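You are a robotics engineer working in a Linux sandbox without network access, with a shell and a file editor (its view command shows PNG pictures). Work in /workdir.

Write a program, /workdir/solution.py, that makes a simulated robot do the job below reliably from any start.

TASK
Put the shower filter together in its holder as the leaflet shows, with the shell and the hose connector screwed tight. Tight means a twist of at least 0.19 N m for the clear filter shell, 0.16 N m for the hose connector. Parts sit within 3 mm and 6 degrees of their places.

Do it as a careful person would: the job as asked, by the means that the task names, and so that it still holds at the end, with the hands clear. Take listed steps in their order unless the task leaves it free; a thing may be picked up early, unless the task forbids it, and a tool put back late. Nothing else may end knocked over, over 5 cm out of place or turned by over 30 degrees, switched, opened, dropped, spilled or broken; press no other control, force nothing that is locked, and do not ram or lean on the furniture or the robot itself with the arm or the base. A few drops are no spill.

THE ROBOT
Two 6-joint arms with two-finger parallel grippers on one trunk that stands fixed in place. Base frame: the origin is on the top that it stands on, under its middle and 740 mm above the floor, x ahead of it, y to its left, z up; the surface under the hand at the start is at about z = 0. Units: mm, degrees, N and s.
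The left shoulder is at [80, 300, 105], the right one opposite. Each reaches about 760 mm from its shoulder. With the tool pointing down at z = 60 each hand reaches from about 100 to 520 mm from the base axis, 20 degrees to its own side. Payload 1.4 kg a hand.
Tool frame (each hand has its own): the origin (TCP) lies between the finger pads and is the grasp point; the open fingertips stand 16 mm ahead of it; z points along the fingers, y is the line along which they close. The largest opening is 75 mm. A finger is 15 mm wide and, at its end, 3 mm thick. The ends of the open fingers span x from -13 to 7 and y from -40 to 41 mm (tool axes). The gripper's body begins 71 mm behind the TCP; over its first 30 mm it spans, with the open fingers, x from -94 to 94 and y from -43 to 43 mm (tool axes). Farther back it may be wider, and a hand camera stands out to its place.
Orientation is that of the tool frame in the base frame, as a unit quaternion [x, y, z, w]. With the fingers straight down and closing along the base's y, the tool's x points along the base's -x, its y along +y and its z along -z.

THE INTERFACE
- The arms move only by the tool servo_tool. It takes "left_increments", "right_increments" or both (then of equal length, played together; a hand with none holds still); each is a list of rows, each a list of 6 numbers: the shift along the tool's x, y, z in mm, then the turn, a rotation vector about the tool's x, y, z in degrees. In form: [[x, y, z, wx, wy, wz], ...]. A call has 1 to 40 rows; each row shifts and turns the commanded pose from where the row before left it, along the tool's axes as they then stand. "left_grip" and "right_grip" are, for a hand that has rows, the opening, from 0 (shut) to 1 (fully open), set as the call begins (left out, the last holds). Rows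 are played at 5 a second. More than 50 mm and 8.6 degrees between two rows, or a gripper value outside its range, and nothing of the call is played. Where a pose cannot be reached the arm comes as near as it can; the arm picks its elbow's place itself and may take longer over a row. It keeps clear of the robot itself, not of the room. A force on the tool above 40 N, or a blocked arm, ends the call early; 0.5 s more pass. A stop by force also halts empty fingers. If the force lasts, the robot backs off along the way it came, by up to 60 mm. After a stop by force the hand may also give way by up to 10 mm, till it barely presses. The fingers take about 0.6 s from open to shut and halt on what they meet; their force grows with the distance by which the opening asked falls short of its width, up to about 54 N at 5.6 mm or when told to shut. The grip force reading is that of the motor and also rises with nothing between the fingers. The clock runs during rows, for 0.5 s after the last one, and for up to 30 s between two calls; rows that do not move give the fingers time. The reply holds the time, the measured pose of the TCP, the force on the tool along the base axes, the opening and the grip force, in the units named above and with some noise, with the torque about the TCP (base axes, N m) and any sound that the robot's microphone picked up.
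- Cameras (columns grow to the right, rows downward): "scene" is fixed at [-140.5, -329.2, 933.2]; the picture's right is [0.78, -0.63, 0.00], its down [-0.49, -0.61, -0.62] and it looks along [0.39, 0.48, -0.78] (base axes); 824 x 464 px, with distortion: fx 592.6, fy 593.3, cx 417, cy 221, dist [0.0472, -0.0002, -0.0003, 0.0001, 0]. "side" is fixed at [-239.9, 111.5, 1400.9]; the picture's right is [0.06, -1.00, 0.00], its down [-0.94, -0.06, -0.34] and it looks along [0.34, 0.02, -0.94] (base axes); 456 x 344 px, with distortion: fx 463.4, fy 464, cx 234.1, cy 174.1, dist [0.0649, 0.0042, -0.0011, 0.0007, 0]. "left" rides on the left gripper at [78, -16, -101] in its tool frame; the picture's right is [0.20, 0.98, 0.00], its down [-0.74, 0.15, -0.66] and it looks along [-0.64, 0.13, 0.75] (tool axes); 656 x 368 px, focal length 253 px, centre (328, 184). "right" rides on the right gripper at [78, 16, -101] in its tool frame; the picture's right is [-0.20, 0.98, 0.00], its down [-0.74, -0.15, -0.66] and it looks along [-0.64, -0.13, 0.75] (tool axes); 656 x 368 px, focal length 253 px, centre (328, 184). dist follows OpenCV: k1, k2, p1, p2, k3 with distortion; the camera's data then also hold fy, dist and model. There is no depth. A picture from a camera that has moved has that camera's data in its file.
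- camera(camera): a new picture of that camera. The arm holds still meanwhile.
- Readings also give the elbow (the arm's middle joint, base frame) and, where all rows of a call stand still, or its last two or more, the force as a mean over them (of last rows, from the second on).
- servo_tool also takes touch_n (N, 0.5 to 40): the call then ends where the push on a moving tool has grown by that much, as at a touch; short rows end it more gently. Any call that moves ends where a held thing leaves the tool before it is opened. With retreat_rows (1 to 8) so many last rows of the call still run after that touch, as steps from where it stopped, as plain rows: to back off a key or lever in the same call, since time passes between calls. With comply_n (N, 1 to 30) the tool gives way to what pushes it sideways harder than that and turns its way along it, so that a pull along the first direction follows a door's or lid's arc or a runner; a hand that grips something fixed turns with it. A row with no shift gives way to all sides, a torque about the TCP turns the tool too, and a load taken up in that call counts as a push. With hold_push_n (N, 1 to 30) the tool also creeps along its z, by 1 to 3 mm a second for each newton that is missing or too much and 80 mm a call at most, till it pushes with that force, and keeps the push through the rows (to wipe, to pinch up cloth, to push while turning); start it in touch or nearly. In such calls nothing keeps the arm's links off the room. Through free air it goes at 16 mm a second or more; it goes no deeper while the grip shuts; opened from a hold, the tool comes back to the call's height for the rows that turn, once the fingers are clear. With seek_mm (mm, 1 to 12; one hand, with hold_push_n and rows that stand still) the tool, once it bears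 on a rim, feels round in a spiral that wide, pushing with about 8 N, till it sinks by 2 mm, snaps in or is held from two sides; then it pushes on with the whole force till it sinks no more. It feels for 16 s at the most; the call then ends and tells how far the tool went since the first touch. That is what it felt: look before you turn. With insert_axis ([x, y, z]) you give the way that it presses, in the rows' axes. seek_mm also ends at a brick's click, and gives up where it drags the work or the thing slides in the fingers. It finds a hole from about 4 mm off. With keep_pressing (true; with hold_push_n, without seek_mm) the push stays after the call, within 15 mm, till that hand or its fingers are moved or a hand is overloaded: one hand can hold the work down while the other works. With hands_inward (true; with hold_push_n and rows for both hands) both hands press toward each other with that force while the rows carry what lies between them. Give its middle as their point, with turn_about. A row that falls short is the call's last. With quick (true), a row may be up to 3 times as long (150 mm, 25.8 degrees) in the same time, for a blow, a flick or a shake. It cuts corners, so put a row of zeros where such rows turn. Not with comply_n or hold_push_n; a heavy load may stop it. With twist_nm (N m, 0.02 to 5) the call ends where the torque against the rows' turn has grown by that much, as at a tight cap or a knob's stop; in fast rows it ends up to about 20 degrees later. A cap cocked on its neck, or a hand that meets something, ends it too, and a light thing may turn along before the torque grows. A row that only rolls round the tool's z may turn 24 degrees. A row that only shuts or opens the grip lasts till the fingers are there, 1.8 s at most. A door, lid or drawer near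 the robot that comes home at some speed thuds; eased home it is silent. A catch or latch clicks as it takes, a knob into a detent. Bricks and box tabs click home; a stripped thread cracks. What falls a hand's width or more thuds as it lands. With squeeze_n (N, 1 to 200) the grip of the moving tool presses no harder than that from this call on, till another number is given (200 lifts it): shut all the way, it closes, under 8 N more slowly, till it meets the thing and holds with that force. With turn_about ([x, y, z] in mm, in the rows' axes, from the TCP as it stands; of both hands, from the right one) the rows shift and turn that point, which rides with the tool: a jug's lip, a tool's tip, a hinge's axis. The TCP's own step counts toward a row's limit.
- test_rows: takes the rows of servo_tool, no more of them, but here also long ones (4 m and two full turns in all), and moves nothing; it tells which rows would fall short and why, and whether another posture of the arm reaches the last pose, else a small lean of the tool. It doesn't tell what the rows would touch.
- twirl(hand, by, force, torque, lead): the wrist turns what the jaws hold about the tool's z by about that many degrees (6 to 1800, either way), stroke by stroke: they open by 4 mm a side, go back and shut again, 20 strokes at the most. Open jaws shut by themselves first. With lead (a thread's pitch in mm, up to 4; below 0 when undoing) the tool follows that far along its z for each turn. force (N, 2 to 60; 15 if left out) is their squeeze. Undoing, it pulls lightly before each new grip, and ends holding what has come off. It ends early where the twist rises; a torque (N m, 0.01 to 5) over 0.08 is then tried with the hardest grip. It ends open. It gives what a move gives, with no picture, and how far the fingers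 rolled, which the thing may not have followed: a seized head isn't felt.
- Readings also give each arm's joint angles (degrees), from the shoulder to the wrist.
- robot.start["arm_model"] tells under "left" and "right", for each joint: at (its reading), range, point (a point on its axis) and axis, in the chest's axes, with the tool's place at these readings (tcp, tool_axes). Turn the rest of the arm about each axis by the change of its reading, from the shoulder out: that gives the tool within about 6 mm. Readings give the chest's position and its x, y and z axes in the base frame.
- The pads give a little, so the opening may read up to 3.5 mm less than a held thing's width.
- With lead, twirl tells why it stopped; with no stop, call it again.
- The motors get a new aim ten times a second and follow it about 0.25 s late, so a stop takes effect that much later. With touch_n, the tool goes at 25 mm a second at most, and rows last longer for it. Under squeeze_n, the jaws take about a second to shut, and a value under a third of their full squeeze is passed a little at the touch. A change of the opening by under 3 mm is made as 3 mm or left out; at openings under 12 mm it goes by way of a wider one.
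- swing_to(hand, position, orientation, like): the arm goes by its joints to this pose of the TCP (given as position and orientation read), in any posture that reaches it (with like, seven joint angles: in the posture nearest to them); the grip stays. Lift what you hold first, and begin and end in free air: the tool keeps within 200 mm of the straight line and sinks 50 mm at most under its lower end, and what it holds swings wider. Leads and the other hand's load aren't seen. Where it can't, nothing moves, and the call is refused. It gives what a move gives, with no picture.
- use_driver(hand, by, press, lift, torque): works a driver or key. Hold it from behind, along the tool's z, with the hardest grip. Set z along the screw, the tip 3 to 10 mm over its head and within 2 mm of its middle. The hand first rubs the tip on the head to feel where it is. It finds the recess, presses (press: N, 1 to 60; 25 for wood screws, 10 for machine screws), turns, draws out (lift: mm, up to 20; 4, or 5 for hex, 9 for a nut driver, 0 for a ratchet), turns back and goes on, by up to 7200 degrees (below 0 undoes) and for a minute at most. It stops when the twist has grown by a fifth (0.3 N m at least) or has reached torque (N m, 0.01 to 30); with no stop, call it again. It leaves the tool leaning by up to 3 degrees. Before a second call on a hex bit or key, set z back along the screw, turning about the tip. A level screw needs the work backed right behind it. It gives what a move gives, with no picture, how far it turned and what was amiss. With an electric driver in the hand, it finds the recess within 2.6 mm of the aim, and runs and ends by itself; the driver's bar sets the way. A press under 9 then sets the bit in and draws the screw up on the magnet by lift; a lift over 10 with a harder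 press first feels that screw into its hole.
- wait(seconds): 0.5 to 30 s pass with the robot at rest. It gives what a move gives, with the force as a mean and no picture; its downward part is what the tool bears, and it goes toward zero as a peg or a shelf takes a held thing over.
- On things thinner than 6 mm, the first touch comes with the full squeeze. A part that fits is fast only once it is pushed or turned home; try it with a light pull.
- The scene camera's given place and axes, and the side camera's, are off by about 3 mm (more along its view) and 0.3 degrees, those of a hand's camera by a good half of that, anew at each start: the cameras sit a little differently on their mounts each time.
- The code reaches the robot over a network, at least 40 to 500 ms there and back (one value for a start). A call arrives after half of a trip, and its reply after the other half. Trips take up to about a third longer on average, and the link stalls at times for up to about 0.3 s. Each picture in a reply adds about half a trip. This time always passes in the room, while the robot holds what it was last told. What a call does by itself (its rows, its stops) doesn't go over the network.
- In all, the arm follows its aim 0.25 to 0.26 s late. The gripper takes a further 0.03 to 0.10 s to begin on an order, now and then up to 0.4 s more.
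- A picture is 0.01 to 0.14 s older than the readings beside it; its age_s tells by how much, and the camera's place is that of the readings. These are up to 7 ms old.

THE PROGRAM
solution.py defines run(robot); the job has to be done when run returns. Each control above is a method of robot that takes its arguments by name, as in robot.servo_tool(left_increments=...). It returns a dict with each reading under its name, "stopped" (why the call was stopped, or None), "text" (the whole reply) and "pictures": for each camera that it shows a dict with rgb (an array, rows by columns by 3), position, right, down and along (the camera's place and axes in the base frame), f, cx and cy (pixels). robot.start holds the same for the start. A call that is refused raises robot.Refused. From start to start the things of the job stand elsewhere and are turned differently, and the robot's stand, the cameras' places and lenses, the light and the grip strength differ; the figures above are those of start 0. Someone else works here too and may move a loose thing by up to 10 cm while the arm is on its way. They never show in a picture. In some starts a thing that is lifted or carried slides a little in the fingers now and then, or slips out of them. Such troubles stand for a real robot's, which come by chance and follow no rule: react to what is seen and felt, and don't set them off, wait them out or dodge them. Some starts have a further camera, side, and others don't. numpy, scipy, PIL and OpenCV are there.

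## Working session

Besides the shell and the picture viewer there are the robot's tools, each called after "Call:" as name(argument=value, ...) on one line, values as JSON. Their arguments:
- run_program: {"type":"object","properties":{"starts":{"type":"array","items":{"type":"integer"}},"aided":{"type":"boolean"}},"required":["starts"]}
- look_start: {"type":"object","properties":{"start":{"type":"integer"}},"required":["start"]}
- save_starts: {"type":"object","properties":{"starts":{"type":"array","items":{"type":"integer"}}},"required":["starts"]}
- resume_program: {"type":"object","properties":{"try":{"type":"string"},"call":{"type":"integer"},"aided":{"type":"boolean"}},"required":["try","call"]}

Start 0 reads:
time: 0.0
left_position: [397.8, 293.1, 113.0]
left_orientation: [-0.003, 1.0, -0.007, -0.004]
left_contact_force: [0.1, 0.3, 0.6]
left_ft_torque: [0.0, -0.01, -0.02]
left_grip_width: 75.1
left_finger_force: 0.0
left_joint angles: [0.7, 25.0, 0.0, 76.7, 78.7, 89.2, 1.0]
left_elbow: [192.1, 298.2, 343.9]
right_position: [398.5, -293.9, 121.3]
right_orientation: [0.003, 1.0, 0.005, -0.009]
right_contact_force: [0.8, 0.7, -0.6]
right_ft_torque: [0.0, 0.01, 0.0]
right_grip_width: 75.1
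right_finger_force: 0.0
right_joint angles: [0.6, 25.9, 0.0, 73.8, 81.3, 89.4, 0.9]
right_elbow: [195.1, -298.0, 342.8]
chest position: [0.1, 0.1, 105.2]
chest axes: [[1.0, 0.0, 0.0], [0.0, 1.0, 0.0], [0.0, 0.0, 1.0]]
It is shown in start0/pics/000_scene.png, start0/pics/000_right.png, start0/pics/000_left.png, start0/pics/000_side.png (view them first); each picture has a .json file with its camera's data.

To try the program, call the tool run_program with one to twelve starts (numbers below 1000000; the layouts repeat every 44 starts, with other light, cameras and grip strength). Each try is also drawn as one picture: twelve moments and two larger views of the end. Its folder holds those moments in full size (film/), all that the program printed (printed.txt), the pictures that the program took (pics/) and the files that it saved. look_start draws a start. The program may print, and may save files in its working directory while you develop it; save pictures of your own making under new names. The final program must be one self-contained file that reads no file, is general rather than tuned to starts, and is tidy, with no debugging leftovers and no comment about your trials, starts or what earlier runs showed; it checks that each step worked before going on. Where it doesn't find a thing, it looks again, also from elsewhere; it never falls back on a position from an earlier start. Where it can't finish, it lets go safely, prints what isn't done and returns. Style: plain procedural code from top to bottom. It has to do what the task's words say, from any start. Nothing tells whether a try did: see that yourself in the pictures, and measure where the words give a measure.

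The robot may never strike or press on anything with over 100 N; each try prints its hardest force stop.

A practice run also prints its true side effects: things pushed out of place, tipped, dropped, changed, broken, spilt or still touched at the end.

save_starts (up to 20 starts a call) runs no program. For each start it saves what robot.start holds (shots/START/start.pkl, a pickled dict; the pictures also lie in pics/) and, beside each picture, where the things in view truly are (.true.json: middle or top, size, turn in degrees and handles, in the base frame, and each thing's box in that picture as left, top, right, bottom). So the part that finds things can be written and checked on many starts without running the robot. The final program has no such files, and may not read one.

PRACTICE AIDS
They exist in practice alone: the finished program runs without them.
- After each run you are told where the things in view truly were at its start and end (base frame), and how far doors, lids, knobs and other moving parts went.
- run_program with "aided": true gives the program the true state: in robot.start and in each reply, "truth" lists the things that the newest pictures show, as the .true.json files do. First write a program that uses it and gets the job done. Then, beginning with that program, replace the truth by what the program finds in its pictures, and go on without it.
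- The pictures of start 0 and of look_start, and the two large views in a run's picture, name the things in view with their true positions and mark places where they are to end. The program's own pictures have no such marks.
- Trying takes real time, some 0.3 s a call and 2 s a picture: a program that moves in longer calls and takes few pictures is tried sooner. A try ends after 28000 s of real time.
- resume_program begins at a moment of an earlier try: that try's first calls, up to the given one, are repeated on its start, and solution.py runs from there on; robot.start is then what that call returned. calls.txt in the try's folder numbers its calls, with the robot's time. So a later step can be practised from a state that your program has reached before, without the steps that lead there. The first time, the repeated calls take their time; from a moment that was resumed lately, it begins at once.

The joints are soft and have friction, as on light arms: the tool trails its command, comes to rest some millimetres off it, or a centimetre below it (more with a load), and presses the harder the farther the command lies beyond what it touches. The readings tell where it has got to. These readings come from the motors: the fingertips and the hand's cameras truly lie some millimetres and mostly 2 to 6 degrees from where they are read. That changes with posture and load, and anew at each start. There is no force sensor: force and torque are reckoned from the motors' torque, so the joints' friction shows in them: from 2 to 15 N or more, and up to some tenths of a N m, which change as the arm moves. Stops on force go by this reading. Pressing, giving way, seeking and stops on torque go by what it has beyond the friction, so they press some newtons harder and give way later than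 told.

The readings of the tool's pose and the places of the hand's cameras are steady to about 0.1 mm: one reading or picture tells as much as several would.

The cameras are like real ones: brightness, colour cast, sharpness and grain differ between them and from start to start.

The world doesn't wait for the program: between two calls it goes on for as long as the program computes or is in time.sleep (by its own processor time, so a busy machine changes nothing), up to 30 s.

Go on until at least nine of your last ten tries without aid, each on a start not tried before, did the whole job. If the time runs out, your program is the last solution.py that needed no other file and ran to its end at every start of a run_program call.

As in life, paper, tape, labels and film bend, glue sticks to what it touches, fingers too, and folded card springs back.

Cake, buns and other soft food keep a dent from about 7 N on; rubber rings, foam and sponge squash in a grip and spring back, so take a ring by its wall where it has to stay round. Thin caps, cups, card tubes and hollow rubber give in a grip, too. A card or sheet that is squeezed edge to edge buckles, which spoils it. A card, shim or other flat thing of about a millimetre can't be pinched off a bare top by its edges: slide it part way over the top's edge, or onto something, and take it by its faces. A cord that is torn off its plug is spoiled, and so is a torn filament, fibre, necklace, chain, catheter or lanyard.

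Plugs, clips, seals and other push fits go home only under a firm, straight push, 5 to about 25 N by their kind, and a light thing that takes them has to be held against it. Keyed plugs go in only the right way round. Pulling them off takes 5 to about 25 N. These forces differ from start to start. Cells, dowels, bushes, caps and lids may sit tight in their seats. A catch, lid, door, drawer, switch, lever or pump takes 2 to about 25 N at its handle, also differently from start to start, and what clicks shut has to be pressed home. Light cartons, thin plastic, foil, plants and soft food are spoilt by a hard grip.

```bash
cd /workdir; ls -laR . | head -50; nproc; free -g; python3 -c "import cv2, scipy, numpy; print(cv2.__version__, scipy.__version__, numpy.__version__)"; cat start0/pics/*.json
```

```text
.:
total 16
drwxr-xr-x  4 agent agent 4096 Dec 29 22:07 .
drwxr-xr-x 22 root  root  4096 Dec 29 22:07 ..
drwxr-xr-x  2 agent agent 4096 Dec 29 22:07 pics
drwxr-xr-x  3 agent agent 4096 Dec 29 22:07 start0

./pics:
total 8
drwxr-xr-x 2 agent agent 4096 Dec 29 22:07 .
drwxr-xr-x 4 agent agent 4096 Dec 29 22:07 ..

./start0:
total 12
drwxr-xr-x 3 agent agent 4096 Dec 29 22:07 .
drwxr-xr-x 4 agent agent 4096 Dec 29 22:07 ..
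drwxr-xr-x 2 agent agent 4096 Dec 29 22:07 pics

./start0/pics:
total 1380
drwxr-xr-x 2 agent agent   4096 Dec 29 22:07 .
drwxr-xr-x 3 agent agent   4096 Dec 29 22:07 ..
-rw-r--r-- 1 agent agent    192 Jan  1  1970 000_left.json
-rw-r--r-- 1 agent agent 354969 Jan  1  1970 000_left.png
-rw-r--r-- 1 agent agent    197 Jan  1  1970 000_right.json
-rw-r--r-- 1 agent agent 263853 Jan  1  1970 000_right.png
-rw-r--r-- 1 agent agent    273 Jan  1  1970 000_scene.json
-rw-r--r-- 1 agent agent 576400 Jan  1  1970 000_scene.png
-rw-r--r-- 1 agent agent    274 Jan  1  1970 000_side.json
-rw-r--r-- 1 agent agent 184463 Jan  1  1970 000_side.png
2
               total        used        free      shared  buff/cache   available
Mem:               3           0           3           0           0           3
Swap:              0           0           0
4.12.0 1.16.1 2.3.5
{"position": [320.0, 278.0, 215.7], "right": [-0.2085, 0.978, -0.0127], "down": [0.7416, 0.1665, 0.6498], "along": [0.6376, 0.126, -0.76], "f": 253.2, "cx": 328.0, "cy": 184.0, "age_s": 0.087}{"position": [322.2, -277.5, 224.2], "right": [0.2077, 0.9781, 0.0077], "down": [0.7478, -0.1639, 0.6433], "along": [0.6305, -0.1279, -0.7656], "f": 253.2, "cx": 328.0, "cy": 184.0, "age_s": 0.112}{"position": [-140.5, -329.2, 933.2], "right": [0.7773, -0.6291, 0.0], "down": [-0.4929, -0.609, -0.6214], "along": [0.391, 0.483, -0.7835], "f": 592.6, "cx": 417.0, "cy": 221.0, "fy": 593.3, "dist": [0.0472, -0.0002, -0.0003, 0.0001, 0], "model": "radial", "age_s": 0.115}{"position": [-239.9, 111.5, 1400.9], "right": [0.0633, -0.998, 0.0], "down": [-0.9397, -0.0596, -0.3366], "along": [0.3359, 0.0213, -0.9416], "f": 463.4, "cx": 234.1, "cy": 174.1, "fy": 464.0, "dist": [0.0649, 0.0042, -0.0011, 0.0007, 0], "model": "radial", "age_s":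 0.091}
```

View /workdir/start0/pics/000_scene.png

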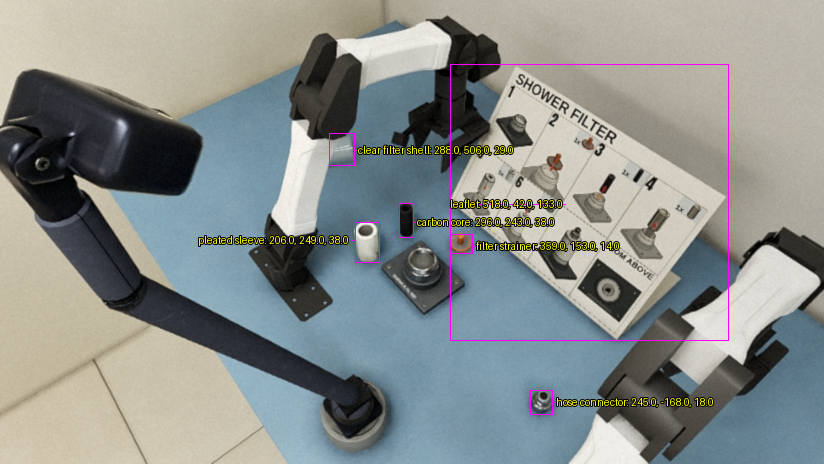

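View /workdir/start0/pics/000_right.png

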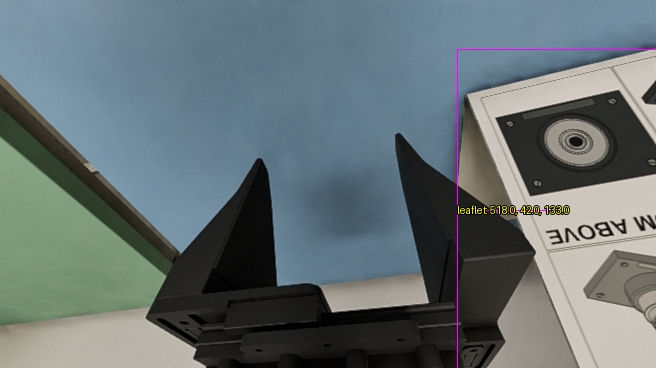

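View /workdir/start0/pics/000_left.png

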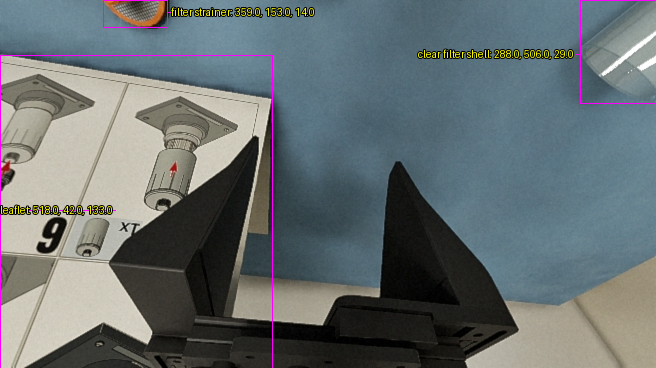

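View /workdir/start0/pics/000_side.png

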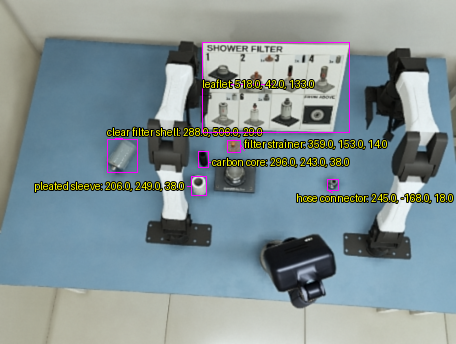

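Call:
save_starts(starts=[0,1,2,3,4,5,6,7,8,9,10,11,12,13,14,15,16,17,18,19])

```text
shots/0: start.pkl, pics/000_scene.true.json, pics/000_right.true.json, pics/000_left.true.json, pics/000_side.true.json
shots/1: start.pkl, pics/000_scene.true.json, pics/000_right.true.json, pics/000_left.true.json, pics/000_side.true.json
shots/2: start.pkl, pics/000_scene.true.json, pics/000_right.true.json, pics/000_left.true.json, pics/000_side.true.json
shots/3: start.pkl, pics/000_scene.true.json, pics/000_right.true.json, pics/000_left.true.json, pics/000_side.true.json
shots/4: start.pkl, pics/000_scene.true.json, pics/000_right.true.json, pics/000_left.true.json, pics/000_side.true.json
shots/5: start.pkl, pics/000_scene.true.json, pics/000_right.true.json, pics/000_left.true.json, pics/000_side.true.json
shots/6: start.pkl, pics/000_scene.true.json, pics/000_right.true.json, pics/000_left.true.json, pics/000_side.true.json
shots/7: start.pkl, pics/000_scene.true.json, pics/000_right.true.json, pics/000_left.true.json, pics/000_side.true.json
shots/8: start.pkl, pics/000_scene.true.json, pics/000_right.true.json, pics/000_left.true.json, pics/000_side.true.json
shots/9: start.pkl, pics/000_scene.true.json, pics/000_right.true.json, pics/000_left.true.json, pics/000_side.true.json
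shots/10: start.pkl, pics/000_scene.true.json, pics/000_right.true.json, pics/000_left.true.json, pics/000_side.true.json
shots/11: start.pkl, pics/000_scene.true.json, pics/000_right.true.json, pics/000_left.true.json, pics/000_side.true.json
shots/12: start.pkl, pics/000_scene.true.json, pics/000_right.true.json, pics/000_left.true.json, pics/000_side.true.json
shots/13: start.pkl, pics/000_scene.true.json, pics/000_right.true.json, pics/000_left.true.json, pics/000_side.true.json
shots/14: start.pkl, pics/000_scene.true.json, pics/000_right.true.json, pics/000_left.true.json, pics/000_side.true.json
shots/15: start.pkl, pics/000_scene.true.json, pics/000_right.true.json, pics/000_left.true.json, pics/000_side.true.json
shots/16: start.pkl, pics/000_scene.true.json, pics/000_right.true.json, pics/000_left.true.json, pics/000_side.true.json
shots/17: start.pkl, pics/000_scene.true.json, pics/000_right.true.json, pics/000_left.true.json, pics/000_side.true.json
shots/18: start.pkl, pics/000_scene.true.json, pics/000_right.true.json, pics/000_left.true.json, pics/000_side.true.json
shots/19: start.pkl, pics/000_scene.true.json, pics/000_right.true.json, pics/000_left.true.json, pics/000_side.true.json
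```

Call:
save_starts(starts=[20,21,22,23,24,25,26,27,28,29,30,31,32,33,34,35,36,37,38,39])

```text
shots/20: start.pkl, pics/000_scene.true.json, pics/000_right.true.json, pics/000_left.true.json, pics/000_side.true.json
shots/21: start.pkl, pics/000_scene.true.json, pics/000_right.true.json, pics/000_left.true.json, pics/000_side.true.json
shots/22: start.pkl, pics/000_scene.true.json, pics/000_right.true.json, pics/000_left.true.json, pics/000_side.true.json
shots/23: start.pkl, pics/000_scene.true.json, pics/000_right.true.json, pics/000_left.true.json, pics/000_side.true.json
shots/24: start.pkl, pics/000_scene.true.json, pics/000_right.true.json, pics/000_left.true.json, pics/000_side.true.json
shots/25: start.pkl, pics/000_scene.true.json, pics/000_right.true.json, pics/000_left.true.json, pics/000_side.true.json
shots/26: start.pkl, pics/000_scene.true.json, pics/000_right.true.json, pics/000_left.true.json, pics/000_side.true.json
shots/27: start.pkl, pics/000_scene.true.json, pics/000_right.true.json, pics/000_left.true.json, pics/000_side.true.json
shots/28: start.pkl, pics/000_scene.true.json, pics/000_right.true.json, pics/000_left.true.json, pics/000_side.true.json
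shots/29: start.pkl, pics/000_scene.true.json, pics/000_right.true.json, pics/000_left.true.json, pics/000_side.true.json
shots/30: start.pkl, pics/000_scene.true.json, pics/000_right.true.json, pics/000_left.true.json, pics/000_side.true.json
shots/31: start.pkl, pics/000_scene.true.json, pics/000_right.true.json, pics/000_left.true.json, pics/000_side.true.json
shots/32: start.pkl, pics/000_scene.true.json, pics/000_right.true.json, pics/000_left.true.json, pics/000_side.true.json
shots/33: start.pkl, pics/000_scene.true.json, pics/000_right.true.json, pics/000_left.true.json, pics/000_side.true.json
shots/34: start.pkl, pics/000_scene.true.json, pics/000_right.true.json, pics/000_left.true.json, pics/000_side.true.json
shots/35: start.pkl, pics/000_scene.true.json, pics/000_right.true.json, pics/000_left.true.json, pics/000_side.true.json
shots/36: start.pkl, pics/000_scene.true.json, pics/000_right.true.json, pics/000_left.true.json, pics/000_side.true.json
shots/37: start.pkl, pics/000_scene.true.json, pics/000_right.true.json, pics/000_left.true.json, pics/000_side.true.json
shots/38: start.pkl, pics/000_scene.true.json, pics/000_right.true.json, pics/000_left.true.json, pics/000_side.true.json
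shots/39: start.pkl, pics/000_scene.true.json, pics/000_right.true.json, pics/000_left.true.json, pics/000_side.true.json
```

```bash
cd /workdir; ls shots/0 shots/0/pics; cat shots/0/pics/000_scene.true.json; echo; cat shots/0/pics/000_side.true.json; python3 -c "
import pickle
d=pickle.load(open('shots/0/start.pkl','rb'))
for k,v in d.items():
    if k=='pictures':
        for c,p in v.items():
            print(c,{a:(b if a!='rgb' else b.shape) for a,b in p.items()})
    else: print(k,repr(v))
"
```

```text
shots/0:
pics
start.pkl

shots/0/pics:
000_left.json
000_left.png
000_left.true.json
000_right.json
000_right.png
000_right.true.json
000_scene.json
000_scene.png
000_scene.true.json
000_side.json
000_side.png
000_side.true.json
{"time_s": 0.0, "things": [{"name": "filter strainer", "centre": [359.0, 153.0, 14.0], "size": [42.0, 42.0, 28.0], "yaw": -155.0, "tilt": 0, "foot_top_z": [0.0, 28.0], "box": [450, 234, 472, 253]}, {"name": "carbon core", "centre": [296.0, 243.0, 38.0], "size": [26.0, 26.0, 75.0], "yaw": 176.0, "tilt": 0, "foot_top_z": [0.0, 75.0], "box": [399, 203, 413, 237]}, {"name": "pleated sleeve", "centre": [206.0, 249.0, 38.0], "size": [41.0, 41.0, 75.0], "yaw": -72.0, "tilt": 0, "foot_top_z": [0.0, 75.0], "box": [355, 222, 379, 262]}, {"name": "clear filter shell", "centre": [288.0, 506.0, 29.0], "size": [59.0, 59.0, 101.0], "yaw": -24.0, "tilt": 90, "foot_top_z": [0.0, 59.0], "box": [329, 133, 354, 165]}, {"name": "hose connector", "centre": [245.0, -168.0, 18.0], "size": [30.0, 30.0, 36.0], "yaw": -60.0, "tilt": 0, "foot_top_z": [0.0, 36.0], "box": [530, 390, 552, 414]}, {"name": "leaflet", "centre": [518.0, 42.0, 133.0], "size": [420.0, 193.0, 265.0], "yaw": -88.0, "tilt": 0, "foot_top_z": [0.0, 265.0], "box": [450, 64, 728, 340]}]}
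{"time_s": 0.0, "things": [{"name": "filter strainer", "centre": [359.0, 153.0, 14.0], "size": [42.0, 42.0, 28.0], "yaw": -155.0, "tilt": 0, "foot_top_z": [0.0, 28.0], "box": [227, 140, 240, 152]}, {"name": "carbon core", "centre": [296.0, 243.0, 38.0], "size": [26.0, 26.0, 75.0], "yaw": 176.0, "tilt": 0, "foot_top_z": [0.0, 75.0], "box": [198, 151, 208, 167]}, {"name": "pleated sleeve", "centre": [206.0, 249.0, 38.0], "size": [41.0, 41.0, 75.0], "yaw": -72.0, "tilt": 0, "foot_top_z": [0.0, 75.0], "box": [191, 176, 206, 195]}, {"name": "clear filter shell", "centre": [288.0, 506.0, 29.0], "size": [59.0, 59.0, 101.0], "yaw": -24.0, "tilt": 90, "foot_top_z": [0.0, 59.0], "box": [107, 139, 137, 172]}, {"name": "hose connector", "centre": [245.0, -168.0, 18.0], "size": [30.0, 30.0, 36.0], "yaw": -60.0, "tilt": 0, "foot_top_z": [0.0, 36.0], "box": [327, 179, 338, 190]}, {"name": "leaflet", "centre": [518.0, 42.0, 133.0], "size": [420.0, 193.0, 265.0], "yaw": -88.0, "tilt": 0, "foot_top_z": [0.0, 265.0], "box": [202, 42, 349, 132]}]}stopped None
text 'time: 0.0\nleft_position: [397.8, 293.1, 113.0]\nleft_orientation: [-0.003, 1.0, -0.007, -0.004]\nleft_contact_force: [0.1, 0.3, 0.6]\nleft_ft_torque: [0.0, -0.01, -0.02]\nleft_grip_width: 75.1\nleft_finger_force: 0.0\nleft_joint angles: [0.7, 25.0, 0.0, 76.7, 78.7, 89.2, 1.0]\nleft_elbow: [192.1, 298.2, 343.9]\nright_position: [398.5, -293.9, 121.3]\nright_orientation: [0.003, 1.0, 0.005, -0.009]\nright_contact_force: [0.8, 0.7, -0.6]\nright_ft_torque: [0.0, 0.01, 0.0]\nright_grip_width: 75.1\nright_finger_force: 0.0\nright_joint angles: [0.6, 25.9, 0.0, 73.8, 81.3, 89.4, 0.9]\nright_elbow: [195.1, -298.0, 342.8]\nchest position: [0.1, 0.1, 105.2]\nchest axes: [[1.0, 0.0, 0.0], [0.0, 1.0, 0.0], [0.0, 0.0, 1.0]]'
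time 0.0
left_position [397.8, 293.1, 113.0]
left_orientation [-0.003, 1.0, -0.007, -0.004]
left_contact_force [0.1, 0.3, 0.6]
left_ft_torque [0.0, -0.01, -0.02]
left_grip_width 75.1
left_finger_force 0.0
left_joint angles [0.7, 25.0, 0.0, 76.7, 78.7, 89.2, 1.0]
left_elbow [192.1, 298.2, 343.9]
right_position [398.5, -293.9, 121.3]
right_orientation [0.003, 1.0, 0.005, -0.009]
right_contact_force [0.8, 0.7, -0.6]
right_ft_torque [0.0, 0.01, 0.0]
right_grip_width 75.1
right_finger_force 0.0
right_joint angles [0.6, 25.9, 0.0, 73.8, 81.3, 89.4, 0.9]
right_elbow [195.1, -298.0, 342.8]
chest position [0.1, 0.1, 105.2]
chest axes [[1.0, 0.0, 0.0], [0.0, 1.0, 0.0], [0.0, 0.0, 1.0]]
scene {'position': array([-140.5, -329.2,  933.2]), 'right': array([ 0.7773, -0.6291,  0.    ]), 'down': array([-0.4929, -0.609 , -0.6214]), 'along': array([ 0.391 ,  0.483 , -0.7835]), 'f': 592.6, 'cx': 417.0, 'cy': 221.0, 'fy': 593.3, 'dist': array([ 0.0472, -0.0002, -0.0003,  0.0001,  0.    ]), 'model': 'radial', 'age_s': 0.115, 'rgb': (464, 824, 3)}
right {'position': array([ 322.2, -277.5,  224.2]), 'right': array([0.2077, 0.9781, 0.0077]), 'down': array([ 0.7478, -0.1639,  0.6433]), 'along': array([ 0.6305, -0.1279, -0.7656]), 'f': 253.2, 'cx': 328.0, 'cy': 184.0, 'age_s': 0.112, 'rgb': (368, 656, 3)}
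left {'position': array([320. , 278. , 215.7]), 'right': array([-0.2085,  0.978 , -0.0127]), 'down': array([0.7416, 0.1665, 0.6498]), 'along': array([ 0.6376,  0.126 , -0.76  ]), 'f': 253.2, 'cx': 328.0, 'cy': 184.0, 'age_s': 0.087, 'rgb': (368, 656, 3)}
side {'position': array([-239.9,  111.5, 1400.9]), 'right': array([ 0.0633, -0.998 ,  0.    ]), 'down': array([-0.9397, -0.0596, -0.3366]), 'along': array([ 0.3359,  0.0213, -0.9416]), 'f': 463.4, 'cx': 234.1, 'cy': 174.1, 'fy': 464.0, 'dist': array([ 0.0649,  0.0042, -0.0011,  0.0007,  0.    ]), 'model': 'radial', 'age_s': 0.091, 'rgb': (344, 456, 3)}
arm_model {'left': {'at': [0.65, 25.04, 0.0, 76.74, 78.67, 89.18, 0.96], 'range': [[-148.0, 173.0], [-88.0, 118.0], [0.0, 0.0], [2.0, 175.0], [-88.0, 88.0], [2.0, 178.0], [-118.0, 118.0]], 'point': [[60.0, 300.0, -40.9], [80.0, 299.7, 0.0], [80.0, 299.7, 0.0], [191.7, 298.5, 239.2], [443.8, 295.6, 248.0], [482.7, 295.2, 173.7], [442.9, 295.1, 138.7]], 'axis': [[0.0, 0.0, -1.0], [0.0114, 0.9999, 0.0], [0.0, 0.0, 0.0], [0.0114, 0.9999, 0.0], [0.0114, 0.9999, 0.0], [0.9999, -0.0114, -0.0078], [0.0079, 0.0143, 0.9999]], 'slides': [False, False, False, False, False, False, False], 'tcp': [397.9, 293.0, 8.0], 'tool_axes': [[-1.0, -0.0055, 0.008], [-0.0056, 0.9999, -0.0142], [-0.0079, -0.0143, -0.9999]]}, 'right': {'at': [0.63, 25.85, 0.0, 73.78, 81.35, 89.36, 0.91], 'range': [[-148.0, 173.0], [-88.0, 118.0], [0.0, 0.0], [2.0, 175.0], [-88.0, 88.0], [2.0, 178.0], [-118.0, 118.0]], 'point': [[60.0, -300.0, -40.9], [80.0, -299.8, 0.0], [80.0, -299.8, 0.0], [195.1, -298.5, 237.6], [446.7, -295.7, 255.8], [484.9, -295.3, 181.1], [444.8, -295.4, 146.5]], 'axis': [[0.0, 0.0, 1.0], [-0.011, 0.9999, 0.0], [0.0, 0.0, 0.0], [-0.011, 0.9999, 0.0], [-0.011, 0.9999, 0.0], [-0.9998, -0.011, 0.0171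], [-0.0172, 0.011, -0.9998]], 'slides': [False, False, False, False, False, False, False], 'tcp': [398.6, -293.7, 16.3], 'tool_axes': [[-0.9998, 0.0049, 0.0173], [0.0051, 0.9999, 0.0109], [-0.0172, 0.011, -0.9998]]}}
```

Call:
save_starts(starts=[40,41,42,43])

```text
shots/40: start.pkl, pics/000_scene.true.json, pics/000_right.true.json, pics/000_left.true.json, pics/000_side.true.json
shots/41: start.pkl, pics/000_scene.true.json, pics/000_right.true.json, pics/000_left.true.json, pics/000_side.true.json
shots/42: start.pkl, pics/000_scene.true.json, pics/000_right.true.json, pics/000_left.true.json, pics/000_side.true.json
shots/43: start.pkl, pics/000_scene.true.json, pics/000_right.true.json, pics/000_left.true.json, pics/000_side.true.json
```

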